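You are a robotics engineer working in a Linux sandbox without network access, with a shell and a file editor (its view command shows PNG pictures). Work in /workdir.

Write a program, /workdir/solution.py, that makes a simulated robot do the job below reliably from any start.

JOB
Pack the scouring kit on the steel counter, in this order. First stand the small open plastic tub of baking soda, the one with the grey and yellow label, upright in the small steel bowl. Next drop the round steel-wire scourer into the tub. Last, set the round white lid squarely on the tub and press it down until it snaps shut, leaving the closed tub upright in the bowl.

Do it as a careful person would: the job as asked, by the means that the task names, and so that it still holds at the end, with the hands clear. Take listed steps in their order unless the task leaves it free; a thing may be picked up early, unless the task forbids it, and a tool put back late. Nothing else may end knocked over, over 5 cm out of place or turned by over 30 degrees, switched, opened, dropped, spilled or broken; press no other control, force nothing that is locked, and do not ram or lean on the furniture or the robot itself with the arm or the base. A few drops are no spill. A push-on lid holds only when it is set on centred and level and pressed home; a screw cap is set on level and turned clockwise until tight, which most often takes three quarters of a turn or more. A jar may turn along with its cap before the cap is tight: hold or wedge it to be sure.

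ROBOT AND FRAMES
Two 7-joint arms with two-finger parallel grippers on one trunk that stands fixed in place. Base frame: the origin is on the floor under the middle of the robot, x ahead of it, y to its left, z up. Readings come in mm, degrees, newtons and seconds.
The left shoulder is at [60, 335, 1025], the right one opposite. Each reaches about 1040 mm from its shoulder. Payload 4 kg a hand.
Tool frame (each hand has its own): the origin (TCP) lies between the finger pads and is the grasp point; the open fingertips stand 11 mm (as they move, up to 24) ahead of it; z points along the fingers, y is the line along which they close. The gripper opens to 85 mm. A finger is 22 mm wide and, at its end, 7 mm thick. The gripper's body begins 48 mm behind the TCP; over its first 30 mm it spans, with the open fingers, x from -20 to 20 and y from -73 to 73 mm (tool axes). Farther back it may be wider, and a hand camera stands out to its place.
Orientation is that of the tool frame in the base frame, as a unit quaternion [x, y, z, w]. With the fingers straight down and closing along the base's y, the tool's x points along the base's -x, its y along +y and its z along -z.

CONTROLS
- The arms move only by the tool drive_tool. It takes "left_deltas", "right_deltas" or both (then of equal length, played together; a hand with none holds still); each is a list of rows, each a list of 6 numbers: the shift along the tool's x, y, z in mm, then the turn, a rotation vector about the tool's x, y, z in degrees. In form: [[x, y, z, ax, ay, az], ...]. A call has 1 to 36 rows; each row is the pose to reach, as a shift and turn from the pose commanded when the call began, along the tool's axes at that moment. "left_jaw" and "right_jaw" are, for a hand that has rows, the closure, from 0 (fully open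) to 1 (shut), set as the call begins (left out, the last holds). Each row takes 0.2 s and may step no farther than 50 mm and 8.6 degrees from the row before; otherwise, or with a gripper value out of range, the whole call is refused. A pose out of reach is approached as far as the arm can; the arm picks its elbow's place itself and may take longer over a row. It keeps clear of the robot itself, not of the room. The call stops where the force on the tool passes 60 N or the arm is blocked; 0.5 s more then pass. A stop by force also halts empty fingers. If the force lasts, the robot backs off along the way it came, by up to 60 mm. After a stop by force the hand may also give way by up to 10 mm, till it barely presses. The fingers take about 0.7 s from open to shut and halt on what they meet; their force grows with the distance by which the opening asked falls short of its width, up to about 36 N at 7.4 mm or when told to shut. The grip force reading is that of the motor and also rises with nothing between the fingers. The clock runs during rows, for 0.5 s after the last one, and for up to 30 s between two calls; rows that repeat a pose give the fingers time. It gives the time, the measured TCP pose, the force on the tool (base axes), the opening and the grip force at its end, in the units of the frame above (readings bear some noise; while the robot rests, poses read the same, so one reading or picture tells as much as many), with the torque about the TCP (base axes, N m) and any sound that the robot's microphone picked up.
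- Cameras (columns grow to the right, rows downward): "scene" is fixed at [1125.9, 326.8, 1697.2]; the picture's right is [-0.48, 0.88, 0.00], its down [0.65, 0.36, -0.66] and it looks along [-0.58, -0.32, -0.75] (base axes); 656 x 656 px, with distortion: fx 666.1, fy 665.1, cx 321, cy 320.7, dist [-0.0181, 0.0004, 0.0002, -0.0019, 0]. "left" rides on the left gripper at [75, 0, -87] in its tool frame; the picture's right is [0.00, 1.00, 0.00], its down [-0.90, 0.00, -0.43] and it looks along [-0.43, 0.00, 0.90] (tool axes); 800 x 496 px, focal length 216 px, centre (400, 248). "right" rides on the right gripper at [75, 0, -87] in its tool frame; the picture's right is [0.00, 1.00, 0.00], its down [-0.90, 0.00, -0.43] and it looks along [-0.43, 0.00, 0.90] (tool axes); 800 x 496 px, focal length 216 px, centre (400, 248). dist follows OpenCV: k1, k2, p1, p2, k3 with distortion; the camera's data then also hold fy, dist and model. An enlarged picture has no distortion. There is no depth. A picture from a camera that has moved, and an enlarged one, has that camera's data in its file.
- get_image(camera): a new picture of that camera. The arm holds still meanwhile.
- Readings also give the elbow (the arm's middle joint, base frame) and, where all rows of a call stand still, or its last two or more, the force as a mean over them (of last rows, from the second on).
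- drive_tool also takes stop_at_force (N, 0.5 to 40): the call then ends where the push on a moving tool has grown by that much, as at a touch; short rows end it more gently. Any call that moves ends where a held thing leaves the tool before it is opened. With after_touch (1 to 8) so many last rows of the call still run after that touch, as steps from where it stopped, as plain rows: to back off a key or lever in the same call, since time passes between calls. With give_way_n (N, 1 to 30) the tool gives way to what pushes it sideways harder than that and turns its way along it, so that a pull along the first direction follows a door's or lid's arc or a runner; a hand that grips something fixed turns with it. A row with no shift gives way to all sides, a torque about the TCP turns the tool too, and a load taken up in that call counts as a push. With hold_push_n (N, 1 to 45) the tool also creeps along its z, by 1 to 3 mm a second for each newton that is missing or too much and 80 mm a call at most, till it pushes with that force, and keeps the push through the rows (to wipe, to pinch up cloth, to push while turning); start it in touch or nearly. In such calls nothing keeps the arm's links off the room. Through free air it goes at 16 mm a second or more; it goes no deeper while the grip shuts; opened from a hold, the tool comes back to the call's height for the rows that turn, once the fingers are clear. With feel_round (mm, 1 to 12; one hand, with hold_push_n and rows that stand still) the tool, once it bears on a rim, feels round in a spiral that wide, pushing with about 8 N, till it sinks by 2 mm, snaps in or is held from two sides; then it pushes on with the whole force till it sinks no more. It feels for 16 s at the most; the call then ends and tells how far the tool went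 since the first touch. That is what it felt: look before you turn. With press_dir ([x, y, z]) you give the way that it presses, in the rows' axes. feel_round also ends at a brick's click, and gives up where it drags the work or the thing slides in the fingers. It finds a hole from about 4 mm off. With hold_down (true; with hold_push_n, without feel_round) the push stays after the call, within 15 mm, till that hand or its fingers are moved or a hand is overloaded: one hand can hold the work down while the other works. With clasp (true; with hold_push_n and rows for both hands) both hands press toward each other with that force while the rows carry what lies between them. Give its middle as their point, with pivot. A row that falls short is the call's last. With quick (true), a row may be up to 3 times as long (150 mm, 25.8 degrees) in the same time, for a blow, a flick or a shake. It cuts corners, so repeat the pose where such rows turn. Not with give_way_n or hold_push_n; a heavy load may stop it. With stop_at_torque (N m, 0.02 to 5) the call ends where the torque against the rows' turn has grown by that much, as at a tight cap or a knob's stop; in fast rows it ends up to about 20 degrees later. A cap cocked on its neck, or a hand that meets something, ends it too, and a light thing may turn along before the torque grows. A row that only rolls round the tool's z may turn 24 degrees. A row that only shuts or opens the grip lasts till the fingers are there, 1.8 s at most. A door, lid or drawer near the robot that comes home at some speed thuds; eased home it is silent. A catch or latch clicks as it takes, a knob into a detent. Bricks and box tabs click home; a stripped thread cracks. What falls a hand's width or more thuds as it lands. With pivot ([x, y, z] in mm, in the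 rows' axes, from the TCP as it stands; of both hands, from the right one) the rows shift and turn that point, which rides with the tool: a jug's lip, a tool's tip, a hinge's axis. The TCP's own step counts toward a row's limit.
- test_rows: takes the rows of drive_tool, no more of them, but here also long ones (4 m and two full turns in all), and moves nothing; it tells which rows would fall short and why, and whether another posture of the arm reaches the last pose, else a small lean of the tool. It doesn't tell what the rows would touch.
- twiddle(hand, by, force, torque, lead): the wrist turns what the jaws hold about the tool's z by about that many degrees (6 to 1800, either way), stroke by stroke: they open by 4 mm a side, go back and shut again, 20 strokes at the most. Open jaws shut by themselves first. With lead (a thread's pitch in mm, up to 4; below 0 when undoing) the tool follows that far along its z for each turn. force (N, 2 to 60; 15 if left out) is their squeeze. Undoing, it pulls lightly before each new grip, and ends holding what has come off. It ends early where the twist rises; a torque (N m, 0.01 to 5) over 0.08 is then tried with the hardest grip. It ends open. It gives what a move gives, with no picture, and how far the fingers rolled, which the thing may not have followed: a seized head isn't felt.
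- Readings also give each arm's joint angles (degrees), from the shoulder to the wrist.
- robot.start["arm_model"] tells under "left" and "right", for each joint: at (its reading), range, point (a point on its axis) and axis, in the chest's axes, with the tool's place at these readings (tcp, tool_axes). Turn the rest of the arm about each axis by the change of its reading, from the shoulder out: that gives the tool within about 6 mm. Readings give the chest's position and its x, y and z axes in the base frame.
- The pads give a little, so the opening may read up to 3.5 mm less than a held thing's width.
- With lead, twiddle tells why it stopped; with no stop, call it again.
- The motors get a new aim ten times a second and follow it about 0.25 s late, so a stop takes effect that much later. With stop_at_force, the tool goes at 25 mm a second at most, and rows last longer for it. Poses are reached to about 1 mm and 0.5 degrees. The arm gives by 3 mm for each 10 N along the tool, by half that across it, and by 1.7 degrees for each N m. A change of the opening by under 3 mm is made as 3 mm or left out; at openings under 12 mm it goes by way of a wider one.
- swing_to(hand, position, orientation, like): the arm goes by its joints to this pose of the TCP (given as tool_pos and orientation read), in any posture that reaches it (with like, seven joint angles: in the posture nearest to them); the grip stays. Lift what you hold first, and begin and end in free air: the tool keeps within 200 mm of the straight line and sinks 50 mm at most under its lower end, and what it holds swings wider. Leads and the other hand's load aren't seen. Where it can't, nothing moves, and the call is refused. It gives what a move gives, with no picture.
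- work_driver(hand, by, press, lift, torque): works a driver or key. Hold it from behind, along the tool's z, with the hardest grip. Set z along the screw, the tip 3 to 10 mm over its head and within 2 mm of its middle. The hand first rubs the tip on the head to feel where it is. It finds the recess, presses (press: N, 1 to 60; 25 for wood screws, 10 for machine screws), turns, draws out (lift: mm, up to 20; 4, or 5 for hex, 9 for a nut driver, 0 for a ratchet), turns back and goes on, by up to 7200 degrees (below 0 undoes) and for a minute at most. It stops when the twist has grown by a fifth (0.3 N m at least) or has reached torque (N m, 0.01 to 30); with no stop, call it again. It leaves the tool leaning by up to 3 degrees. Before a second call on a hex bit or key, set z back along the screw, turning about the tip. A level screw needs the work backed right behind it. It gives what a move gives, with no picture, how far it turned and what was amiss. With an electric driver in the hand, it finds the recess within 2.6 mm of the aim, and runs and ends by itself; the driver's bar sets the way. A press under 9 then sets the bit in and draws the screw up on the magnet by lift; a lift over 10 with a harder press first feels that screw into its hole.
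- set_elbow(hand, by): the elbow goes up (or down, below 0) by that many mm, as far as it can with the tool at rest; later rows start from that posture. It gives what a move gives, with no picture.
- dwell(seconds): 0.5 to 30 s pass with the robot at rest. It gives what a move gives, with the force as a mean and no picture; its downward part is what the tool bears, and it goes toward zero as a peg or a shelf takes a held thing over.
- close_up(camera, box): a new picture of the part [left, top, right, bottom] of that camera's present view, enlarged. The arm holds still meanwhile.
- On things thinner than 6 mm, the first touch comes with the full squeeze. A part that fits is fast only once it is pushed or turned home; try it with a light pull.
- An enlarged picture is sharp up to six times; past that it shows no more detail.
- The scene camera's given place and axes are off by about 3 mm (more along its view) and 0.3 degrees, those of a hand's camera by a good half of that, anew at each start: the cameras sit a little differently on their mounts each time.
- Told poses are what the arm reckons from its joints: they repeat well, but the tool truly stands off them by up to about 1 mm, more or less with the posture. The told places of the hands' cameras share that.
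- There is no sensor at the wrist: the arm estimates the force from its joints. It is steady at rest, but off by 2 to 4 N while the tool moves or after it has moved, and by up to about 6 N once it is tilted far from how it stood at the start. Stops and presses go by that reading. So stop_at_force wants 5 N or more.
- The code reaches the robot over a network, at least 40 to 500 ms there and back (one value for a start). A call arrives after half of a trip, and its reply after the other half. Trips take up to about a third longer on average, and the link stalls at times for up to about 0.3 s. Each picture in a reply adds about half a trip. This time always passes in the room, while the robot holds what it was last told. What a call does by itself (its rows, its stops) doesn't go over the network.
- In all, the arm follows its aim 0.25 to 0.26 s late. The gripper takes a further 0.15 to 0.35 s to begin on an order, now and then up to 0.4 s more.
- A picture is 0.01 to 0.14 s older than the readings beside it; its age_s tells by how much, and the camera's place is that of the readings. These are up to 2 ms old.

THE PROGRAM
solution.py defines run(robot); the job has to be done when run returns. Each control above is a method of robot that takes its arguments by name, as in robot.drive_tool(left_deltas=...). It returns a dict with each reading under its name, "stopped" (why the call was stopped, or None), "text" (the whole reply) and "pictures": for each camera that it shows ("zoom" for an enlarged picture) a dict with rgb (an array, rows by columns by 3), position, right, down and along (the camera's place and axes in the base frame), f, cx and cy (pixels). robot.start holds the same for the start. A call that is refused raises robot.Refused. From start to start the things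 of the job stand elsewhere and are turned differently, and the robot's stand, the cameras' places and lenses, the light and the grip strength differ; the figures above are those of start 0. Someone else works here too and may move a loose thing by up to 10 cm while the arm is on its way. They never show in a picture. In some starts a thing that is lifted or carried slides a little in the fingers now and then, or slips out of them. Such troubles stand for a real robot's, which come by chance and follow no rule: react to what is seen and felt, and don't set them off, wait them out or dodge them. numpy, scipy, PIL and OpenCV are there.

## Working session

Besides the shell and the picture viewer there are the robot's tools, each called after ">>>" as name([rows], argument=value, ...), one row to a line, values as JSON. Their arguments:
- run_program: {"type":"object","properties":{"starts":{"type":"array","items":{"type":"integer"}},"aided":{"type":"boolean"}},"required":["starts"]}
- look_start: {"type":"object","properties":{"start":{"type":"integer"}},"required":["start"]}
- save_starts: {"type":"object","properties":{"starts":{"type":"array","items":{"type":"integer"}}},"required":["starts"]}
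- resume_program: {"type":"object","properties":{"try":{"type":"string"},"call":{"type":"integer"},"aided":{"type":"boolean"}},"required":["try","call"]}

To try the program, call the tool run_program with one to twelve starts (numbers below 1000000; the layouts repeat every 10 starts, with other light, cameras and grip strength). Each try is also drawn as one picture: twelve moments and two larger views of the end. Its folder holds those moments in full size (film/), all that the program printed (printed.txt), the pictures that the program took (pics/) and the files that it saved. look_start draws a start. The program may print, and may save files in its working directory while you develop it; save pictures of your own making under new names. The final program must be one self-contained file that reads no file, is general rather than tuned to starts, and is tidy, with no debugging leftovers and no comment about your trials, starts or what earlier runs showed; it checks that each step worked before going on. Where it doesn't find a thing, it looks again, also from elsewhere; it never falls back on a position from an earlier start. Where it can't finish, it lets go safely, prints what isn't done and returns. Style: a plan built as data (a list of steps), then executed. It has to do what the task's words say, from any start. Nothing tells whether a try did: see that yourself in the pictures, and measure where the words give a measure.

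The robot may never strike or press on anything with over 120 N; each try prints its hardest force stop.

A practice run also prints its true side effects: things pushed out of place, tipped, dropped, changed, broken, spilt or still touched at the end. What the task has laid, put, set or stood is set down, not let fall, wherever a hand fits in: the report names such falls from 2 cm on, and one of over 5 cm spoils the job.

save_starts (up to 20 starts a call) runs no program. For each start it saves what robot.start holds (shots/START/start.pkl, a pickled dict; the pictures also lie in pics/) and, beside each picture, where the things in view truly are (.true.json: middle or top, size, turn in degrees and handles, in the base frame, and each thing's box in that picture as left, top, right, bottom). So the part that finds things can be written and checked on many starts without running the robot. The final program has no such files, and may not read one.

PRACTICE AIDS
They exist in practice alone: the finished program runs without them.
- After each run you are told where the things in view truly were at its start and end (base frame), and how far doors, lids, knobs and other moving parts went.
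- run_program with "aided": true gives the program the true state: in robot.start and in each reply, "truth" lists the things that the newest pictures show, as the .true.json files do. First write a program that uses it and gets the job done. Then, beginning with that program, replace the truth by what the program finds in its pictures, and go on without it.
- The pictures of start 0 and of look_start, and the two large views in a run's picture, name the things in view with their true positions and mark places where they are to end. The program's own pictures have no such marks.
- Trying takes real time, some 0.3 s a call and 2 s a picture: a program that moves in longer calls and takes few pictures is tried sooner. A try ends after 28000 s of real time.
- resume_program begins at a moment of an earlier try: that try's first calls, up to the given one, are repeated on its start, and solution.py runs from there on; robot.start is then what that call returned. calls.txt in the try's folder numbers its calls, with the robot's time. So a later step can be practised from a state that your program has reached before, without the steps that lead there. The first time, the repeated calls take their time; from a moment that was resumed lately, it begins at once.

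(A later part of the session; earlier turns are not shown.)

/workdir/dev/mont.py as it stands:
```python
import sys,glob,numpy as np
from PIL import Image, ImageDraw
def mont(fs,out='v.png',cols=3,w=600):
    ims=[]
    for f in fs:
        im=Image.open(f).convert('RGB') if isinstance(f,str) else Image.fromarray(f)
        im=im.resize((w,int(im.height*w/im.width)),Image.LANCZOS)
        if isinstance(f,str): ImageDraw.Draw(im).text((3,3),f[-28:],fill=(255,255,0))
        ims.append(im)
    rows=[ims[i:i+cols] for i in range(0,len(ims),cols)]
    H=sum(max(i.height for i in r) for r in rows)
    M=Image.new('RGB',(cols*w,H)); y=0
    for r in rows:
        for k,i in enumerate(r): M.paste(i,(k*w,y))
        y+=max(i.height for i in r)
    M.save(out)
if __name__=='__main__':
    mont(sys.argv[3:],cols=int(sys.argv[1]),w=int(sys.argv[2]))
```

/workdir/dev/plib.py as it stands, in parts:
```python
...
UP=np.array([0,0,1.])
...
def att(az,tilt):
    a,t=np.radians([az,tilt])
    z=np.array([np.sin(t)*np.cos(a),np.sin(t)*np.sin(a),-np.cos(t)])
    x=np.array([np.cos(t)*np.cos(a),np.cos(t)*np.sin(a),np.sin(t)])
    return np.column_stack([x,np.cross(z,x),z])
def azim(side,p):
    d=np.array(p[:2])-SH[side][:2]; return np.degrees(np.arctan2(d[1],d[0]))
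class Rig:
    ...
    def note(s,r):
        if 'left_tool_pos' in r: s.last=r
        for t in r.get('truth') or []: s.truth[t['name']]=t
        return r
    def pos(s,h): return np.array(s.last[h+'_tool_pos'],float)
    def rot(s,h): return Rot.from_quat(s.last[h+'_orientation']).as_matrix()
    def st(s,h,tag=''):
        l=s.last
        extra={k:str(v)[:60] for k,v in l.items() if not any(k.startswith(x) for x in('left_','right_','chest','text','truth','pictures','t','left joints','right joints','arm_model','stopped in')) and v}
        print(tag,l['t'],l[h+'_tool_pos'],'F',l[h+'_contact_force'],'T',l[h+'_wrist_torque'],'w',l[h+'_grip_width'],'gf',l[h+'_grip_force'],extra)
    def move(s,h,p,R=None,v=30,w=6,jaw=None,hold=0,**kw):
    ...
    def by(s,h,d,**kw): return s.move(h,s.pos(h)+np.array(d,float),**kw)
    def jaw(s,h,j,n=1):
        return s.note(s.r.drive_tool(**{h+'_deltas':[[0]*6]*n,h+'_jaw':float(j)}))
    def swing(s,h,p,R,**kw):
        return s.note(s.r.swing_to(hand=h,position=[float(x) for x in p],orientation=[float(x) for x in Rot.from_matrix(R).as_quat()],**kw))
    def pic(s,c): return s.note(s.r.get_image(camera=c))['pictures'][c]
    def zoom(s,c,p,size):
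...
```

```bash
cd /workdir; head -8 runs/005_start0/printed.txt
```

```text
0 1.5 fw 11.0 z 1.5 pushed 6.0 [w 85.1 f 0.0 off 31.3 dz -8 tilt 0][w 77.5 f 0.1 off 39.5 dz -9 tilt 0][w 77.2 f 0.0 off 40.4 dz -19 tilt 0]
0 4 fw 11.0 z 4.4 pushed 5.0 [w 85.1 f 0.1 off 29.6 dz -10 tilt 0][w 84.8 f 33.3 off 30.5 dz -11 tilt 0][w 74.2 f 0.0 off 30.8 dz -22 tilt 0]
8 1.5 fw 12.4 z 1.1 pushed 4.0 [w 85.1 f 0.1 off 30.4 dz -8 tilt 0][w 85.1 f 33.2 off 30.5 dz -9 tilt 0][w 85.1 f 33.3 off 30.2 dz -8 tilt 0][w 84.8 f 33.1 off 30.4 dz -9 tilt 0]
12 1.5 fw 13.0 z 1.6 pushed 4.0 [w 85.1 f 0.1 off 31.0 dz -10 tilt 0][w 85.1 f 31.7 off 31.0 dz -10 tilt 0][w 85.1 f 31.5 off 30.7 dz -10 tilt 0][w 85.1 f 31.6 off 31.1 dz -10 tilt 0]
15 1.5 fw 13.5 z 1.7 pushed 4.0 [w 85.1 f 0.1 off 31.4 dz -10 tilt 0][w 85.1 f 31.8 off 31.3 dz -11 tilt 0][w 85.1 f 31.7 off 30.7 dz -10 tilt 0][w 85.1 f 31.5 off 30.8 dz -10 tilt 0]
15 3 fw 13.5 z 3.9 pushed 1.0 [w 85.5 f 0.2 off 27.9 dz -12 tilt 0][w 75.9 f 6.9 off 29.5 dz -18 tilt 0][w 74.2 f 0.1 off 29.6 dz -25 tilt 0]
20 1.5 fw 14.1 z 1.8 pushed 2.0 [w 85.5 f 0.2 off 29.6 dz -11 tilt 0][w 85.1 f 29.8 off 31.4 dz -11 tilt 0][w 85.1 f 29.8 off 31.5 dz -10 tilt 0][w 78.5 f 0.0 off 39.3 dz -41 tilt 0]
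25 1.5 fw 12.9 z 2.2 pushed 0.0 [w 85.1 f 0.1 off 27.1 dz -12 tilt 0][w 75.9 f 7.5 off 32.9 dz -16 tilt 0][w 77.5 f 0.8 off 35.0 dz -24 tilt 0]
```

```bash
cd /workdir; cat > dev/p4.py <<'EOF'
import cv2
def run(robot):
    g=Rig(robot); h='left'
    P=robot.start['pictures']['scene']
    # side silhouette
    c=np.array([520,130,1080.]); y=c-P['position']; y/=np.linalg.norm(y)
    z=np.cross(y,UP); z/=np.linalg.norm(z); 
    if z[1]>0: z=-z
    x=np.cross(y,z)
    if x[2]<0: x,y=-x,-y
    try:
        g.swing('right',[300,-400,1150],g.rot('right'))
        g.swing(h,c+z*80,np.column_stack([x,y,z]))
        for j in (0,1):
            g.jaw(h,j)
            Z=g.zoom('scene',c,300); im=Z['rgb'].copy(); R=g.rot(h); p=g.pos(h)
            def pr(q):
                d=p+R@q-Z['position']; return (int(Z['cx']+Z['f']*(d@Z['right'])/(d@Z['along'])),int(Z['cy']+Z['f']*(d@Z['down'])/(d@Z['along'])))
            im=np.clip((im/255.)**0.5*255,0,255).astype(np.uint8)
            for a in range(-100,101,20): cv2.line(im,pr([a,0,-220]),pr([a,0,40]),(255,0,0) if a==0 else (0,120,255),1)
            for a in range(-220,41,20): cv2.line(im,pr([-100,0,a]),pr([100,0,a]),(255,0,0) if a%100==0 else (0,120,255),1)
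            cv2.imwrite(f'side{j}.png',im[...,::-1])
    except robot.Refused as e: print(e)
    def lid():
        t=g.truth['lid']; return np.array(t['centre'])
    def desc():
        t=g.truth['lid']; return f"[w {g.last[h+'_grip_width']} f {g.last[h+'_grip_force']} off {np.linalg.norm((lid()-g.pos(h))[:2]):.1f} dz {t['centre'][2]-g.pos(h)[2]:.0f} tilt {t['tilt']}]"
    L=lid(); X0=L.copy()
    g.swing(h,[L[0]-40,L[1],900],att(0,40)); g.pic(h)
    for tilt,clear,gap in [(60,1.5,0),(60,1.5,3),(60,1.5,6),(60,1.5,9),(60,3.5,3),(65,1.5,0),(65,1.5,3),(65,1.5,6),(65,1.5,9),(70,1.5,0),(70,1.5,3),(70,1.5,6),(70,1.5,9),(55,1.5,3),(55,1.5,6)]:
        R=att(0,tilt); t=np.radians(tilt); L=lid()
        low=11*np.sin(t)+11*np.cos(t)
        z=804+low+clear
        g.move(h,[L[0]-32,L[1],z+15],R,jaw=0)
        g.move(h,[L[0]-32,L[1],z],R,v=5)
        g.move(h,[L[0]-21,L[1],z],R,v=2); s=f'{tilt} {clear} gap {gap} z {g.pos(h)[2]-low-804:.1f} F {g.last[h+"_contact_force"][2]} pushed {lid()[0]-L[0]} '
        if gap: g.by(h,[-gap,0,0])
        s+=desc()
        g.jaw(h,1-68/85,3); s+=desc()
        p=g.pos(h)
        g.by(h,[0,0,12],v=4)
        if lid()[2]>815:
            g.move(h,X0+(p-lid())*[1,1,0]+[0,0,p[2]-809+30],v=20); g.note(robot.dwell(seconds=10)); s+=desc()
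            g.by(h,[0,0,-29.5],v=6)
        else: s+=' LOST'
        print(s)
        g.jaw(h,0); g.by(h,[-8,0,10])
EOF
cat dev/plib.py dev/p4.py > solution.py
```

```text
(no output)
```

>>> run_program(starts=[0], aided=true)

```text
start 0: the program ran to its end; ended at 273 s after 146 calls; force stops 0; side effects: none; picture: runs/006_start0/film.png
truly, at the start (base frame, mm): baking soda tub middle [787.0, -154.0, 847.0], turned -60.0 degrees; small steel bowl middle [851.0, 103.0, 839.0], turned -41.0 degrees; steel scourer middle [667.0, -2.0, 822.0], turned 145.0 degrees; lid middle [675.0, 300.0, 809.0], turned -90.0 degrees
truly, at the end (base frame, mm): baking soda tub middle [787.0, -154.0, 847.0], turned -60.0 degrees; small steel bowl middle [851.0, 103.0, 839.0], turned -41.0 degrees; steel scourer middle [667.0, -2.0, 822.0], turned 145.0 degrees; lid middle [680.0, 300.0, 809.0], turned -100.0 degrees; baked arepa middle [763.0, 265.0, 466.0]; baked arepa middle [763.0, 150.0, 466.0]
60 1.5 gap 0 z 1.2 F -0.6 pushed 6.0 [w 85.1 f 0.0 off 26.7 dz -11 tilt 0][w 68.6 f 0.1 off 47.6 dz -13 tilt 0] LOST
60 1.5 gap 3 z 2.3 F -2.7 pushed 4.0 [w 85.1 f 0.1 off 27.7 dz -12 tilt 0][w 68.3 f 1.0 off 45.0 dz -13 tilt 0] LOST
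60 1.5 gap 6 z 1.9 F -2.4 pushed 5.0 [w 85.1 f 0.0 off 32.5 dz -12 tilt 0][w 68.3 f 0.7 off 47.4 dz -13 tilt 0] LOST
60 1.5 gap 9 z 2.4 F -1.5 pushed 3.0 [w 85.1 f 0.1 off 32.8 dz -12 tilt 0][w 68.3 f 0.1 off 44.6 dz -14 tilt 0] LOST
60 3.5 gap 3 z 3.9 F -1.0 pushed 4.0 [w 85.1 f 0.0 off 27.7 dz -14 tilt 0][w 68.3 f 0.0 off 44.7 dz -14 tilt 0] LOST
65 1.5 gap 0 z 2.2 F -1.9 pushed 4.0 [w 85.1 f 0.1 off 25.1 dz -12 tilt 0][w 85.1 f 35.8 off 25.2 dz -12 tilt 0][w 85.1 f 35.7 off 25.1 dz -12 tilt 0]
65 1.5 gap 3 z 1.8 F -1.3 pushed 4.0 [w 85.1 f 0.0 off 27.8 dz -12 tilt 0][w 83.2 f 36.4 off 27.9 dz -12 tilt 0][w 83.2 f 35.9 off 28.1 dz -12 tilt 0]
65 1.5 gap 6 z 2.1 F -0.2 pushed 3.0 [w 85.1 f 0.0 off 30.5 dz -11 tilt 0][w 81.5 f 36.1 off 31.0 dz -11 tilt 0][w 81.5 f 35.3 off 31.9 dz -11 tilt 0]
65 1.5 gap 9 z 0.9 F -1.4 pushed 4.0 [w 85.1 f 0.1 off 33.8 dz -11 tilt 0][w 68.3 f 0.4 off 56.3 dz -13 tilt 0] LOST
70 1.5 gap 0 z 0.7 F -1.0 pushed 6.0 [w 85.1 f 0.1 off 26.7 dz -10 tilt 0][w 85.1 f 36.0 off 26.7 dz -10 tilt 0][w 85.1 f 36.0 off 27.4 dz -11 tilt 0]
70 1.5 gap 3 z 1.1 F -1.2 pushed 5.0 [w 85.1 f 0.0 off 29.2 dz -11 tilt 0][w 82.8 f 35.5 off 30.2 dz -11 tilt 0][w 68.3 f 0.2 off 26.4 dz -40 tilt 0]
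70 1.5 gap 6 z 1.9 F -2.3 pushed 5.0 [w 85.1 f 0.0 off 31.2 dz -11 tilt 0][w 81.2 f 35.6 off 32.2 dz -11 tilt 0][w 68.3 f 0.1 off 26.9 dz -41 tilt 0]
70 1.5 gap 9 z 1.7 F -1.6 pushed 6.0 [w 85.1 f 0.1 off 36.0 dz -11 tilt 0][w 68.3 f 0.8 off 47.9 dz -12 tilt 0] LOST
55 1.5 gap 3 z 1.4 F -0.7 pushed 4.0 [w 85.1 f 0.1 off 28.5 dz -11 tilt 0][w 81.8 f 35.8 off 30.4 dz -13 tilt 0][w 81.5 f 36.4 off 30.1 dz -13 tilt 1]
55 1.5 gap 6 z 1.1 F -0.5 pushed 3.0 [w 85.1 f 0.0 off 30.3 dz -12 tilt 0][w 81.2 f 35.4 off 31.3 dz -12 tilt 0] LOST
```

```bash
cd /workdir; head -3 runs/006_start0/printed.txt; ls runs/006_start0; python3 dev/mont.py 2 656 runs/006_start0/side*.png
```

```text
60 1.5 gap 0 z 1.2 F -0.6 pushed 6.0 [w 85.1 f 0.0 off 26.7 dz -11 tilt 0][w 68.6 f 0.1 off 47.6 dz -13 tilt 0] LOST
60 1.5 gap 3 z 2.3 F -2.7 pushed 4.0 [w 85.1 f 0.1 off 27.7 dz -12 tilt 0][w 68.3 f 1.0 off 45.0 dz -13 tilt 0] LOST
60 1.5 gap 6 z 1.9 F -2.4 pushed 5.0 [w 85.1 f 0.0 off 32.5 dz -12 tilt 0][w 68.3 f 0.7 off 47.4 dz -13 tilt 0] LOST
calls.txt
film
film.png
pics
printed.txt
side0.png
side1.png
solution.py
```

View /workdir/v.png

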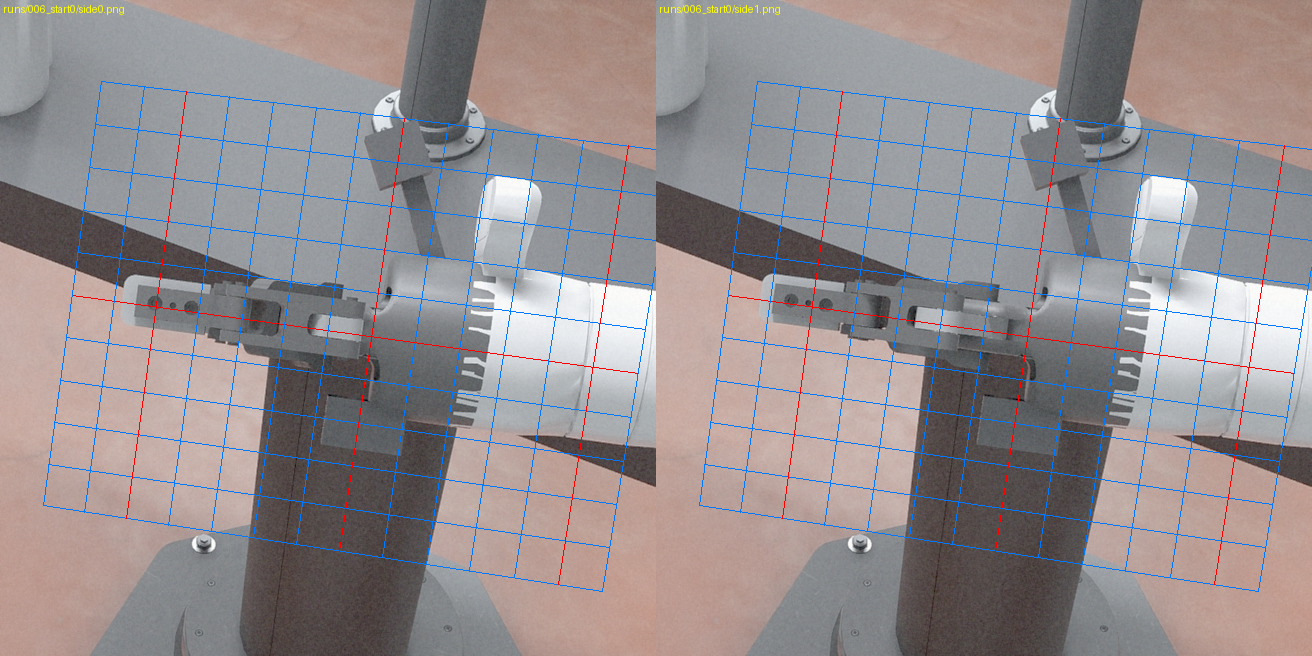

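```bash
cd /workdir; cat > dev/p5.py <<'EOF'
def run(robot):
    g=Rig(robot); h='right'
    def T(n):
        t=g.truth[n]; return np.array(t['centre'])
    def show(n):
        t=g.truth[n]; print('    ',n,t['centre'],'tilt',t['tilt'],t['foot_top_z'],t['yaw'])
    TUB,BOWL,SC='baking soda tub','small steel bowl','steel scourer'
    tilt=42
    c=T(TUB); b=T(BOWL)
    R=att(azim(h,c),tilt); f=R[:,0]*[1,1,0]; f/=np.linalg.norm(f); y=R[:,1]
    off=y*41.5-f*6
    p=np.r_[(c+off)[:2],893]
    g.swing(h,p+[0,0,70],R); g.jaw(h,1-26/85); g.pic(h)
    g.move(h,p+[0,0,30],R); g.move(h,p,R,v=5,stop_at_force=8); g.st(h,'down')
    g.jaw(h,1); g.st(h,'grip'); show(TUB)
    g.by(h,[0,0,20],v=5); g.st(h,'lift'); g.note(robot.dwell(seconds=2)); g.st(h); show(TUB); g.pic(h); g.zoom('scene',T(TUB),160)
    g.by(h,[0,0,70],v=15)
    rel=g.rot(h).T@(T(TUB)-g.pos(h)); R2=att(azim(h,b),tilt)
    g.move(h,np.r_[b[:2],T(TUB)[2]]-R2@rel,R2,v=20); g.st(h,'over'); show(TUB); g.pic(h)
    g.move(h,np.r_[b[:2],865]-R2@rel,R2,v=10); g.st(h,'near'); show(TUB)
    g.move(h,np.r_[b[:2],845]-R2@rel,R2,v=1.5,stop_at_force=5); g.st(h,'touch'); show(TUB); show(BOWL)
    g.jaw(h,1-22/85); g.st(h,'open'); show(TUB); show(BOWL)
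    g.by(h,[0,0,60],v=10); show(TUB); g.pic(h); g.zoom('scene',T(TUB),180)
    s=T(SC); R=att(azim(h,s),tilt)
    g.move(h,s+[0,0,120],R,jaw=0); g.move(h,s+[0,0,40],R); g.move(h,s+[0,0,3],R,v=6,stop_at_force=8); g.st(h,'down'); g.pic(h)
    for w in (74,68,62,55,0):
        g.jaw(h,1-w/85); g.st(h,f'w{w}'); show(SC)
    g.by(h,[0,0,120],v=15); show(SC); g.pic(h)
    rel=g.rot(h).T@(T(SC)-g.pos(h)); t=T(TUB)
    g.move(h,np.r_[t[:2],940]-R2@rel,R2,v=20); g.st(h,'over')
    g.move(h,np.r_[t[:2],880]-R2@rel,R2,v=2,stop_at_force=5); g.st(h,'touch'); show(SC); show(TUB); g.pic(h); g.zoom('scene',T(TUB),180)
    g.by(h,[0,0,3]); g.jaw(h,0); g.st(h,'open'); show(SC); show(TUB)
    g.by(h,[0,0,60],v=10); g.pic(h); g.zoom('scene',T(TUB),180); show(SC); show(TUB)
EOF
cat dev/plib.py dev/p5.py > solution.py
```

```text
(no output)
```

>>> run_program(starts=[0], aided=true)

```text
start 0: the program crashed; ended at 37 s after 24 calls; force stops 0; side effects: steel scourer is still touched; picture: runs/007_start0/film.png
truly, at the start (base frame, mm): baking soda tub middle [787.0, -154.0, 847.0], turned -60.0 degrees; small steel bowl middle [851.0, 103.0, 839.0], turned -41.0 degrees; steel scourer middle [667.0, -2.0, 822.0], turned 145.0 degrees; lid middle [675.0, 300.0, 809.0], turned -90.0 degrees
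truly, at the end (base frame, mm): baking soda tub middle [789.0, -78.0, 847.0], turned -60.0 degrees; small steel bowl middle [851.0, 103.0, 839.0], turned -41.0 degrees; steel scourer middle [668.0, -3.0, 822.0]; lid middle [675.0, 300.0, 809.0], turned -90.0 degrees; baked arepa middle [763.0, 35.0, 466.0]; baked arepa middle [763.0, 150.0, 466.0]; arepa tray middle [820.0, 150.0, 462.0], turned -88.0 degrees
down 11.0 [791.2, -195.7, 893.0] F [1.3, -0.9, 2.7] T [0.1, 0.41, 0.17] w 26.1 gf 0.0 {}
grip 12.4 [791.2, -195.6, 893.1] F [1.3, -1.1, 2.9] T [0.13, 0.41, 0.19] w 0.0 gf 28.3 {}
     baking soda tub [789.0, -78.0, 847.0] tilt 0 [804.0, 890.0] -60.0
lift 14.0 [791.6, -194.6, 913.6] F [-0.2, -1.1, 0.5] T [0.24, 0.04, 0.01] w 0.0 gf 28.9 {}
 16.6 [791.3, -195.0, 913.1] F [0.1, -1.3, 0.4] T [0.24, 0.06, 0.03] w 0.0 gf 28.7 {}
     baking soda tub [789.0, -78.0, 847.0] tilt 0 [804.0, 890.0] -60.0
over 21.5 [882.6, -9.6, 982.9] F [-0.8, -1.4, 1.3] T [0.18, -0.04, 0.08] w 0.0 gf 29.3 {}
     baking soda tub [789.0, -78.0, 847.0] tilt 0 [804.0, 890.0] -60.0
near 22.7 [883.1, -8.6, 1002.7] F [-0.7, -0.6, 1.8] T [0.14, 0.15, 0.14] w 0.0 gf 28.4 {}
     baking soda tub [789.0, -78.0, 847.0] tilt 0 [804.0, 890.0] -60.0
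touch 26.3 [883.5, -9.5, 980.7] F [-0.8, -1.2, 2.7] T [0.02, 0.22, 0.1] w 0.0 gf 29.4 {}
     baking soda tub [789.0, -78.0, 847.0] tilt 0 [804.0, 890.0] -60.0
     small steel bowl [851.0, 103.0, 839.0] tilt 0 [804.0, 873.0] -41.0
open 27.7 [883.5, -9.6, 980.8] F [-0.5, -1.0, 2.3] T [0.04, 0.22, 0.06] w 22.1 gf 0.1 {}
     baking soda tub [789.0, -78.0, 847.0] tilt 0 [804.0, 890.0] -60.0
     small steel bowl [851.0, 103.0, 839.0] tilt 0 [804.0, 873.0] -41.0
     baking soda tub [789.0, -78.0, 847.0] tilt 0 [804.0, 890.0] -60.0
down 35.9 [667.4, -1.8, 825.0] F [-1.1, -1.6, 1.8] T [0.11, -0.01, 0.15] w 84.8 gf 0.0 {}
w74 37.3 [667.3, -1.7, 825.1] F [-0.7, -1.0, 1.4] T [0.06, 0.02, 0.1] w 73.9 gf 0.3 {}
Traceback (most recent call last):
  File "solution.py", line 78, in run
    g.jaw(h,1-w/85); g.st(h,f'w{w}'); show(SC)
                                      ~~~~^^^^
  File "solution.py", line 57, in show
    t=g.truth[n]; print('    ',n,t['centre'],'tilt',t['tilt'],t['foot_top_z'],t['yaw'])
                                                    ~^^^^^^^^
KeyError: 'tilt'
```

```bash
cd /workdir; head -20 runs/007_start0/printed.txt | cut -c1-160;  python3 dev/mont.py 4 450 $(ls runs/007_start0/pics/*_right.png | tail -8) $(ls runs/007_start0/pics/*_zoom.png)
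```

```text
down 11.0 [791.2, -195.7, 893.0] F [1.3, -0.9, 2.7] T [0.1, 0.41, 0.17] w 26.1 gf 0.0 {}
grip 12.4 [791.2, -195.6, 893.1] F [1.3, -1.1, 2.9] T [0.13, 0.41, 0.19] w 0.0 gf 28.3 {}
     baking soda tub [789.0, -78.0, 847.0] tilt 0 [804.0, 890.0] -60.0
lift 14.0 [791.6, -194.6, 913.6] F [-0.2, -1.1, 0.5] T [0.24, 0.04, 0.01] w 0.0 gf 28.9 {}
 16.6 [791.3, -195.0, 913.1] F [0.1, -1.3, 0.4] T [0.24, 0.06, 0.03] w 0.0 gf 28.7 {}
     baking soda tub [789.0, -78.0, 847.0] tilt 0 [804.0, 890.0] -60.0
over 21.5 [882.6, -9.6, 982.9] F [-0.8, -1.4, 1.3] T [0.18, -0.04, 0.08] w 0.0 gf 29.3 {}
     baking soda tub [789.0, -78.0, 847.0] tilt 0 [804.0, 890.0] -60.0
near 22.7 [883.1, -8.6, 1002.7] F [-0.7, -0.6, 1.8] T [0.14, 0.15, 0.14] w 0.0 gf 28.4 {}
     baking soda tub [789.0, -78.0, 847.0] tilt 0 [804.0, 890.0] -60.0
touch 26.3 [883.5, -9.5, 980.7] F [-0.8, -1.2, 2.7] T [0.02, 0.22, 0.1] w 0.0 gf 29.4 {}
     baking soda tub [789.0, -78.0, 847.0] tilt 0 [804.0, 890.0] -60.0
     small steel bowl [851.0, 103.0, 839.0] tilt 0 [804.0, 873.0] -41.0
open 27.7 [883.5, -9.6, 980.8] F [-0.5, -1.0, 2.3] T [0.04, 0.22, 0.06] w 22.1 gf 0.1 {}
     baking soda tub [789.0, -78.0, 847.0] tilt 0 [804.0, 890.0] -60.0
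     small steel bowl [851.0, 103.0, 839.0] tilt 0 [804.0, 873.0] -41.0
     baking soda tub [789.0, -78.0, 847.0] tilt 0 [804.0, 890.0] -60.0
down 35.9 [667.4, -1.8, 825.0] F [-1.1, -1.6, 1.8] T [0.11, -0.01, 0.15] w 84.8 gf 0.0 {}
w74 37.3 [667.3, -1.7, 825.1] F [-0.7, -1.0, 1.4] T [0.06, 0.02, 0.1] w 73.9 gf 0.3 {}
Traceback (most recent call last):
```

View /workdir/v.png

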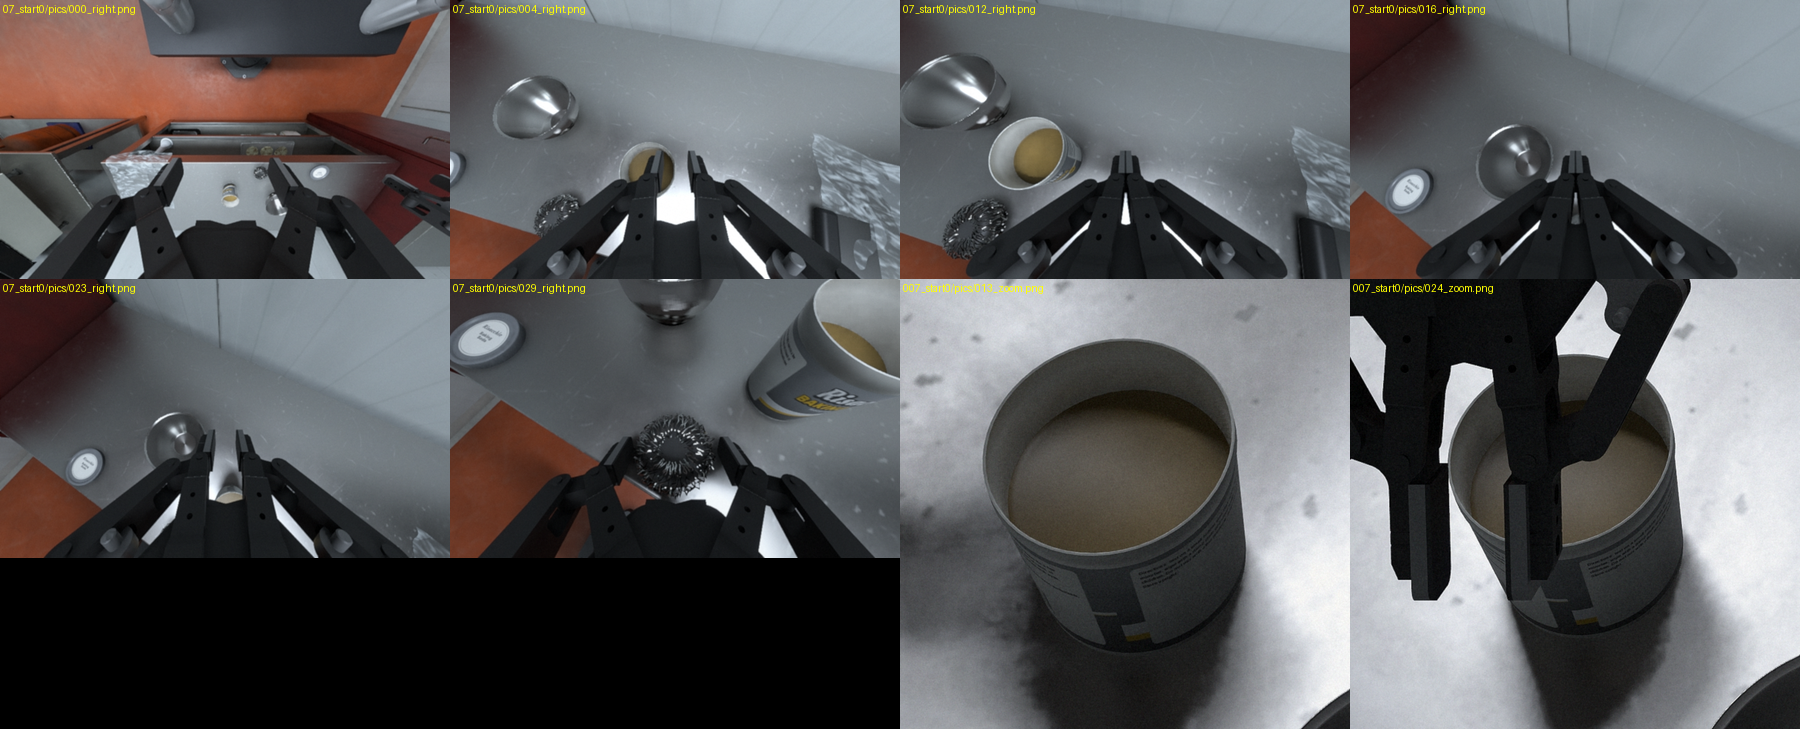

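```bash
cd /workdir; python3 - <<'EOF'
s=open('dev/p5.py').read()
s=s.replace("""t=g.truth[n]; print('    ',n,t['centre'],'tilt',t['tilt'],t['foot_top_z'],t['yaw'])""","""t=g.truth[n]; print('    ',n,t['centre'],t['size'],'tilt',t.get('tilt'),t.get('foot_top_z'))""")
s=s.replace("""    g.move(h,p+[0,0,30],R); g.move(h,p,R,v=5,stop_at_force=8); g.st(h,'down')
""","""    g.move(h,p+[0,0,32],R,hold=3); show(TUB); c=T(TUB); p=np.r_[(c+off)[:2],893]; g.move(h,p+[0,0,32],R)
    g.move(h,p,R,v=5,stop_at_force=8); g.st(h,'down')
""")
open('dev/p5.py','w').write(s)
EOF
cat dev/plib.py dev/p5.py > solution.py
```

```text
(no output)
```

>>> run_program(starts=[0], aided=true)

```text
start 0: the program crashed; ended at 41 s after 25 calls; force stops 0; side effects: steel scourer is still touched; picture: runs/008_start0/film.png
truly, at the start (base frame, mm): baking soda tub middle [787.0, -154.0, 847.0], turned -60.0 degrees; small steel bowl middle [851.0, 103.0, 839.0], turned -41.0 degrees; steel scourer middle [667.0, -2.0, 822.0], turned 145.0 degrees; lid middle [675.0, 300.0, 809.0], turned -90.0 degrees
truly, at the end (base frame, mm): baking soda tub middle [851.0, 103.0, 853.0], turned -47.0 degrees; small steel bowl middle [851.0, 103.0, 839.0], turned -41.0 degrees; steel scourer middle [668.0, -4.0, 822.0]; lid middle [675.0, 300.0, 809.0], turned -90.0 degrees; baked arepa middle [763.0, 35.0, 466.0]; baked arepa middle [763.0, 150.0, 466.0]; arepa tray middle [820.0, 150.0, 462.0], turned -88.0 degrees
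     baking soda tub [787.0, -154.0, 847.0] [86.0, 86.0, 85.0] tilt 0 [804.0, 890.0]
down 12.1 [790.6, -195.2, 892.6] F [0.8, -1.1, 1.4] T [0.13, 0.24, 0.07] w 26.1 gf 0.1 {}
grip 13.6 [790.4, -195.0, 892.4] F [1.5, -0.1, 1.6] T [0.19, 0.32, 0.08] w 6.9 gf 36.3 {}
     baking soda tub [789.0, -157.0, 847.0] [86.0, 86.0, 85.0] tilt 0 [804.0, 890.0]
lift 15.1 [790.5, -194.4, 912.4] F [0.8, -1.6, -2.3] T [0.12, 0.16, 0.14] w 6.9 gf 35.6 {}
 17.8 [790.6, -194.9, 912.6] F [0.3, -1.8, -2.4] T [0.1, 0.14, 0.14] w 6.9 gf 35.7 {}
     baking soda tub [790.0, -159.0, 865.0] [86.0, 86.0, 85.0] tilt 3 [820.0, 910.0]
over 24.1 [859.7, 68.2, 985.0] F [-0.6, -2.1, -1.4] T [0.05, 0.11, 0.13] w 6.9 gf 36.0 {}
     baking soda tub [849.0, 104.0, 938.0] [86.0, 86.0, 85.0] tilt 3 [893.0, 983.0]
near 27.3 [862.7, 65.5, 911.1] F [-0.4, -1.9, -1.4] T [0.15, 0.16, 0.14] w 6.9 gf 35.6 {}
     baking soda tub [853.0, 101.0, 864.0] [86.0, 86.0, 85.0] tilt 3 [819.0, 909.0]
touch 30.4 [861.3, 67.6, 900.5] F [0.0, -1.4, 0.7] T [0.18, 0.14, 0.19] w 6.9 gf 35.9 {'stopped': 'stopped in row 13 (right hand): the force on the tool change'}
     baking soda tub [851.0, 103.0, 853.0] [86.0, 86.0, 85.0] tilt 3 [808.0, 898.0]
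     small steel bowl [851.0, 103.0, 839.0] [143.0, 141.0, 69.0] tilt 0 [804.0, 873.0]
open 31.7 [861.4, 67.6, 900.8] F [0.2, -2.1, 1.9] T [0.25, 0.26, 0.28] w 22.1 gf 0.0 {}
     baking soda tub [851.0, 103.0, 853.0] [86.0, 86.0, 85.0] tilt 3 [808.0, 898.0]
     small steel bowl [851.0, 103.0, 839.0] [143.0, 141.0, 69.0] tilt 0 [804.0, 873.0]
     baking soda tub [851.0, 103.0, 853.0] [86.0, 86.0, 85.0] tilt 3 [808.0, 898.0]
down 39.5 [667.9, -1.9, 824.7] F [-0.2, -0.3, 2.2] T [0.0, 0.16, 0.09] w 85.1 gf 0.1 {}
w74 41.0 [667.6, -2.1, 824.9] F [-0.3, -1.1, 2.2] T [0.01, 0.17, 0.14] w 73.9 gf 0.3 {}
Traceback (most recent call last):
  File "solution.py", line 79, in run
    g.jaw(h,1-w/85); g.st(h,f'w{w}'); show(SC)
                                      ~~~~^^^^
  File "solution.py", line 57, in show
    t=g.truth[n]; print('    ',n,t['centre'],t['size'],'tilt',t.get('tilt'),t.get('foot_top_z'))
                                             ~^^^^^^^^
KeyError: 'size'
```

```bash
cd /workdir; head -18 runs/008_start0/printed.txt | cut -c1-160;  python3 dev/mont.py 4 450 $(ls runs/008_start0/pics/*_right.png | tail -8) $(ls runs/008_start0/pics/*_zoom.png)
```

```text
     baking soda tub [787.0, -154.0, 847.0] [86.0, 86.0, 85.0] tilt 0 [804.0, 890.0]
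down 12.1 [790.6, -195.2, 892.6] F [0.8, -1.1, 1.4] T [0.13, 0.24, 0.07] w 26.1 gf 0.1 {}
grip 13.6 [790.4, -195.0, 892.4] F [1.5, -0.1, 1.6] T [0.19, 0.32, 0.08] w 6.9 gf 36.3 {}
     baking soda tub [789.0, -157.0, 847.0] [86.0, 86.0, 85.0] tilt 0 [804.0, 890.0]
lift 15.1 [790.5, -194.4, 912.4] F [0.8, -1.6, -2.3] T [0.12, 0.16, 0.14] w 6.9 gf 35.6 {}
 17.8 [790.6, -194.9, 912.6] F [0.3, -1.8, -2.4] T [0.1, 0.14, 0.14] w 6.9 gf 35.7 {}
     baking soda tub [790.0, -159.0, 865.0] [86.0, 86.0, 85.0] tilt 3 [820.0, 910.0]
over 24.1 [859.7, 68.2, 985.0] F [-0.6, -2.1, -1.4] T [0.05, 0.11, 0.13] w 6.9 gf 36.0 {}
     baking soda tub [849.0, 104.0, 938.0] [86.0, 86.0, 85.0] tilt 3 [893.0, 983.0]
near 27.3 [862.7, 65.5, 911.1] F [-0.4, -1.9, -1.4] T [0.15, 0.16, 0.14] w 6.9 gf 35.6 {}
     baking soda tub [853.0, 101.0, 864.0] [86.0, 86.0, 85.0] tilt 3 [819.0, 909.0]
touch 30.4 [861.3, 67.6, 900.5] F [0.0, -1.4, 0.7] T [0.18, 0.14, 0.19] w 6.9 gf 35.9 {'stopped': 'stopped in row 13 (right hand): the force on the tool change'
     baking soda tub [851.0, 103.0, 853.0] [86.0, 86.0, 85.0] tilt 3 [808.0, 898.0]
     small steel bowl [851.0, 103.0, 839.0] [143.0, 141.0, 69.0] tilt 0 [804.0, 873.0]
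open 31.7 [861.4, 67.6, 900.8] F [0.2, -2.1, 1.9] T [0.25, 0.26, 0.28] w 22.1 gf 0.0 {}
     baking soda tub [851.0, 103.0, 853.0] [86.0, 86.0, 85.0] tilt 3 [808.0, 898.0]
     small steel bowl [851.0, 103.0, 839.0] [143.0, 141.0, 69.0] tilt 0 [804.0, 873.0]
     baking soda tub [851.0, 103.0, 853.0] [86.0, 86.0, 85.0] tilt 3 [808.0, 898.0]
```

View /workdir/v.png

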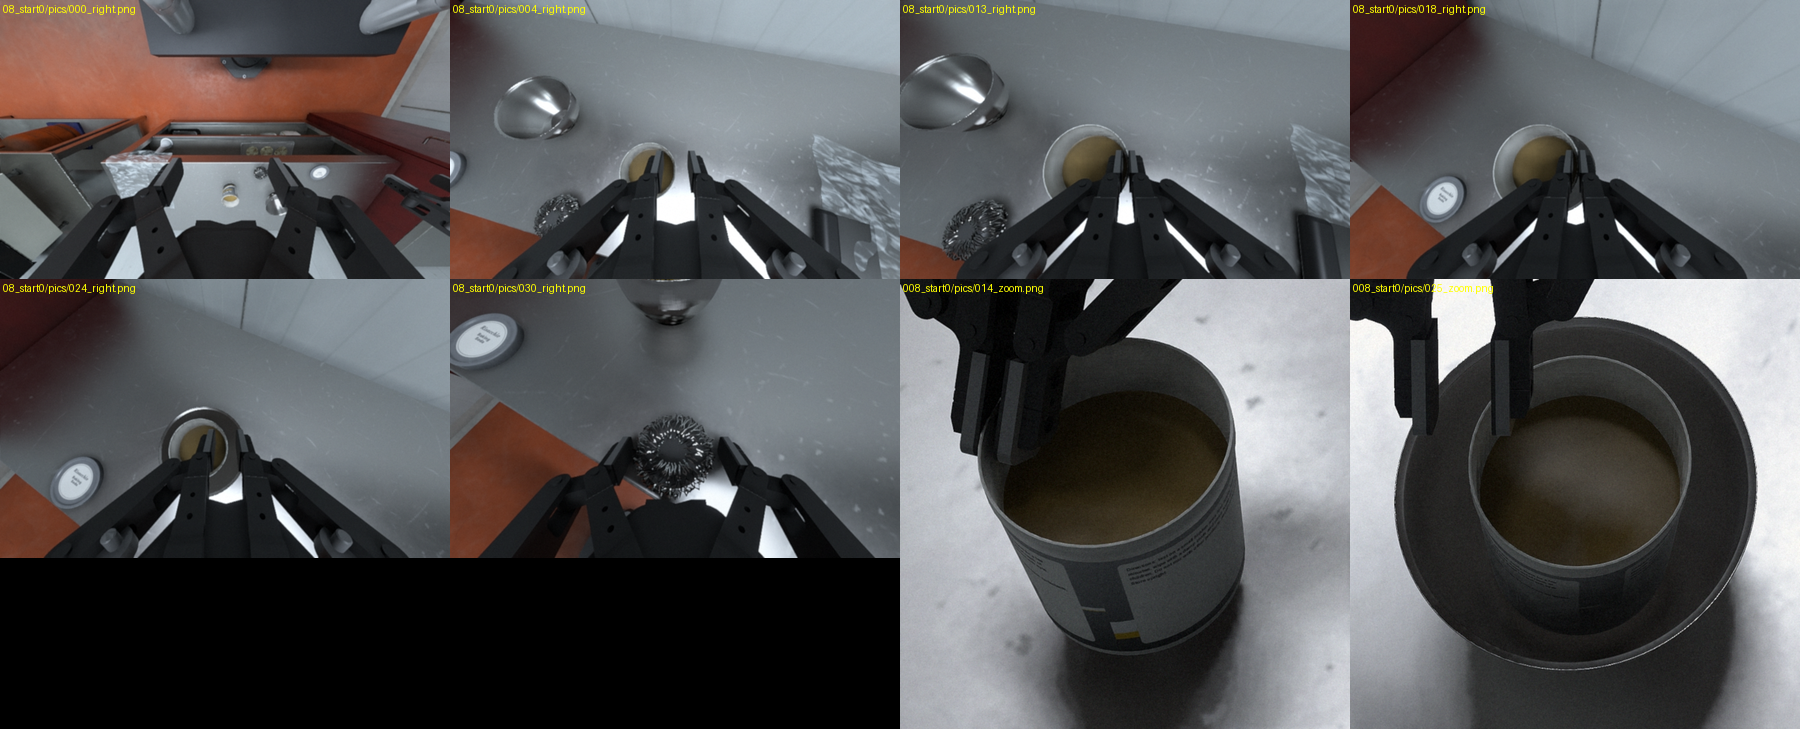

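```bash
cd /workdir; cat > dev/p6.py <<'EOF'
def run(robot):
    g=Rig(robot); h='right'
    def T(n):
        t=g.truth[n]; return np.array(t['centre'])
    def show(n):
        print('    ',{k:v for k,v in g.truth[n].items() if k!='box'})
    TUB,BOWL,SC='baking soda tub','small steel bowl','steel scourer'
    g.pic(h); g.pic('scene')
    R2=att(azim(h,T(BOWL)),42)
    for w in (68,62,55,48):
        g.jaw(h,1-w/85); g.st(h,f'w{w}'); show(SC)
    g.by(h,[0,0,120],v=15); g.st(h); show(SC); g.pic(h); g.zoom('scene',T(SC),150)
    rel=g.rot(h).T@(T(SC)-g.pos(h)); t=T(TUB)
    g.move(h,np.r_[t[:2],940]-R2@rel,R2,v=20); g.st(h,'over')
    g.move(h,np.r_[t[:2],880]-R2@rel,R2,v=2,stop_at_force=5); g.st(h,'touch'); show(SC); show(TUB); g.pic(h); g.zoom('scene',T(TUB),180)
    g.by(h,[0,0,3]); g.jaw(h,1-72/85); g.st(h,'open'); show(SC); show(TUB)
    g.by(h,[0,0,60],v=10); g.pic(h); g.zoom('scene',T(TUB),180); show(SC); show(TUB)
EOF
cat dev/plib.py dev/p6.py > solution.py; tail -3 runs/008_start0/calls.txt
```

```text
23 39.5 s drive_tool
24 39.7 s get_image
25 41.0 s drive_tool
```

>>> resume_program(try="008_start0", call=25, aided=true)

```text
start 0: the program crashed; ended at 50 s after 8 calls; force stops 0; side effects: steel scourer is still touched; picture: runs/009_start0/film.png
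truly, at the start (base frame, mm): baking soda tub middle [787.0, -154.0, 847.0], turned -60.0 degrees; small steel bowl middle [851.0, 103.0, 839.0], turned -41.0 degrees; steel scourer middle [667.0, -2.0, 822.0], turned 145.0 degrees; lid middle [675.0, 300.0, 809.0], turned -90.0 degrees
truly, at the end (base frame, mm): baking soda tub middle [851.0, 103.0, 853.0], turned -47.0 degrees; small steel bowl middle [851.0, 103.0, 839.0], turned -41.0 degrees; steel scourer middle [672.0, -2.0, 938.0]; lid middle [675.0, 300.0, 809.0], turned -90.0 degrees
w68 43.3 [667.7, -2.2, 824.6] F [-0.6, -0.8, 3.0] T [-0.04, 0.19, 0.14] w 66.3 gf 2.1 {}
     {'name': 'steel scourer', 'centre': [669.0, -3.0, 821.0], 'corners': [[704.0, -14.0, 831.0], [684.0, 28.0, 815.0], [631.0, 4.0, 818.0], [652.0, -36.0, 817.0]], 'top_z': 839.0}
w62 44.5 [667.8, -2.4, 825.5] F [0.0, -0.7, 4.4] T [-0.1, 0.19, 0.09] w 61.7 gf 2.7 {}
     {'name': 'steel scourer', 'centre': [669.0, -3.0, 821.0], 'corners': [[704.0, -14.0, 831.0], [685.0, 28.0, 815.0], [632.0, 4.0, 818.0], [653.0, -35.0, 817.0]], 'top_z': 839.0}
w55 45.7 [667.7, -2.6, 826.6] F [0.0, -2.4, 5.7] T [0.02, 0.22, 0.24] w 54.8 gf 4.6 {}
     {'name': 'steel scourer', 'centre': [670.0, -3.0, 821.0], 'corners': [[705.0, -13.0, 831.0], [686.0, 28.0, 815.0], [633.0, 4.0, 818.0], [654.0, -35.0, 817.0]], 'top_z': 839.0}
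w48 47.0 [667.2, -1.8, 827.7] F [-1.7, -2.4, 6.7] T [0.0, 0.04, 0.2] w 47.5 gf 8.9 {}
     {'name': 'steel scourer', 'centre': [671.0, -2.0, 821.0], 'corners': [[705.0, -9.0, 810.0], [695.0, 25.0, 827.0], [634.0, 5.0, 819.0], [655.0, -33.0, 817.0]], 'top_z': 839.0}
 49.4 [667.9, -2.6, 944.7] F [-0.6, -0.7, 0.3] T [0.07, 0.16, 0.05] w 47.2 gf 8.4 {}
     {'name': 'steel scourer', 'centre': [672.0, -2.0, 938.0], 'corners': [[706.0, -10.0, 927.0], [696.0, 25.0, 942.0], [635.0, 5.0, 936.0], [655.0, -34.0, 934.0]], 'top_z': 956.0}
Traceback (most recent call last):
  File "solution.py", line 63, in run
    g.by(h,[0,0,120],v=15); g.st(h); show(SC); g.pic(h); g.zoom('scene',T(SC),150)
                                                         ~~~~~~^^^^^^^^^^^^^^^^^^^
  File "solution.py", line 45, in zoom
    P=s.r.start['pictures']['scene']; pos,ax,f,cx,cy,W,H=P['position'],np.array([P['right'],P['down'],P['along']]),P['f'],P['cx'],P['cy'],656,656
      ~~~~~~~~~~~~~~~~~~~~~^^^^^^^^^
KeyError: 'scene'
```

```bash
cd /workdir; python3 - <<'EOF'
s=open('dev/plib.py').read()
s=s.replace("P=s.r.start['pictures']['scene'];","P=s.scene;")
s=s.replace("        if 'left_tool_pos' in r: s.last=r\n","        if 'left_tool_pos' in r: s.last=r\n        if 'scene' in r.get('pictures',{}): s.scene=r['pictures']['scene']\n")
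open('dev/plib.py','w').write(s)
s=open('dev/p6.py').read()
s=s.replace("for w in (68,62,55,48):","for w in (48,):").replace("if k!='box'","if k not in('box','name')")
open('dev/p6.py','w').write(s)
EOF
cat dev/plib.py dev/p6.py > solution.py
```

```text
(no output)
```

>>> resume_program(try="008_start0", call=25, aided=true)

```text
start 0: the program ran to its end; ended at 62 s after 15 calls; force stops 0; side effects: tub is still touched; steel scourer is still touched; picture: runs/010_start0/film.png
truly, at the start (base frame, mm): baking soda tub middle [787.0, -154.0, 847.0], turned -60.0 degrees; small steel bowl middle [851.0, 103.0, 839.0], turned -41.0 degrees; steel scourer middle [667.0, -2.0, 822.0], turned 145.0 degrees; lid middle [675.0, 300.0, 809.0], turned -90.0 degrees
truly, at the end (base frame, mm): baking soda tub middle [850.0, 96.0, 909.0], turned -45.0 degrees; small steel bowl middle [848.0, 94.0, 839.0], turned -39.0 degrees; steel scourer middle [848.0, 102.0, 959.0]; lid middle [675.0, 300.0, 809.0], turned -90.0 degrees
w48 43.3 [667.4, -1.4, 827.2] F [-1.6, -0.9, 5.3] T [0.11, 0.13, -0.03] w 49.2 gf 7.8 {}
     {'centre': [670.0, -1.0, 821.0], 'corners': [[705.0, -9.0, 810.0], [686.0, 29.0, 826.0], [634.0, 5.0, 818.0], [655.0, -33.0, 817.0]], 'top_z': 839.0}
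 45.8 [667.5, -2.1, 944.9] F [-0.5, -1.3, 1.5] T [0.03, 0.02, 0.02] w 50.2 gf 7.2 {}
     {'centre': [671.0, -2.0, 938.0], 'corners': [[705.0, -10.0, 927.0], [696.0, 25.0, 942.0], [634.0, 5.0, 936.0], [655.0, -34.0, 934.0]], 'top_z': 956.0}
over 49.7 [847.2, 102.2, 946.9] F [-1.2, -2.0, 1.7] T [0.16, 0.14, 0.14] w 50.2 gf 7.3 {}
touch 56.0 [847.3, 102.8, 897.3] F [0.4, -1.6, 2.8] T [0.03, 0.27, 0.38] w 45.9 gf 8.5 {'stopped': 'stopped in row 28 (right hand): the force on the tool change'}
     {'centre': [851.0, 104.0, 891.0], 'corners': [[885.0, 97.0, 880.0], [875.0, 132.0, 895.0], [814.0, 111.0, 889.0], [835.0, 73.0, 887.0]], 'top_z': 909.0}
     {'centre': [851.0, 103.0, 853.0], 'size': [86.0, 86.0, 85.0], 'yaw': -47.0, 'tilt': 3, 'foot_top_z': [808.0, 898.0]}
open 59.5 [847.6, 102.8, 903.9] F [-1.4, -0.2, 5.7] T [0.18, 0.36, 0.29] w 70.0 gf 0.9 {}
     {'centre': [847.0, 101.0, 903.0], 'corners': [[882.0, 93.0, 912.0], [861.0, 132.0, 906.0], [809.0, 107.0, 901.0], [832.0, 68.0, 899.0]], 'top_z': 921.0}
     {'centre': [849.0, 96.0, 853.0], 'size': [86.0, 86.0, 85.0], 'yaw': -45.0, 'tilt': 4, 'foot_top_z': [807.0, 899.0]}
     {'centre': [848.0, 102.0, 959.0], 'corners': [[884.0, 94.0, 967.0], [862.0, 133.0, 961.0], [810.0, 108.0, 957.0], [833.0, 69.0, 957.0]], 'top_z': 977.0}
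     {'centre': [850.0, 96.0, 909.0], 'size': [86.0, 86.0, 85.0], 'yaw': -45.0, 'tilt': 4, 'foot_top_z': [862.0, 955.0]}
```

```bash
cd /workdir; python3 dev/mont.py 3 500 $(ls runs/010_start0/pics/*_right.png | tail -3) $(ls runs/010_start0/pics/*_zoom.png | tail -3)
```

```text
(no output)
```

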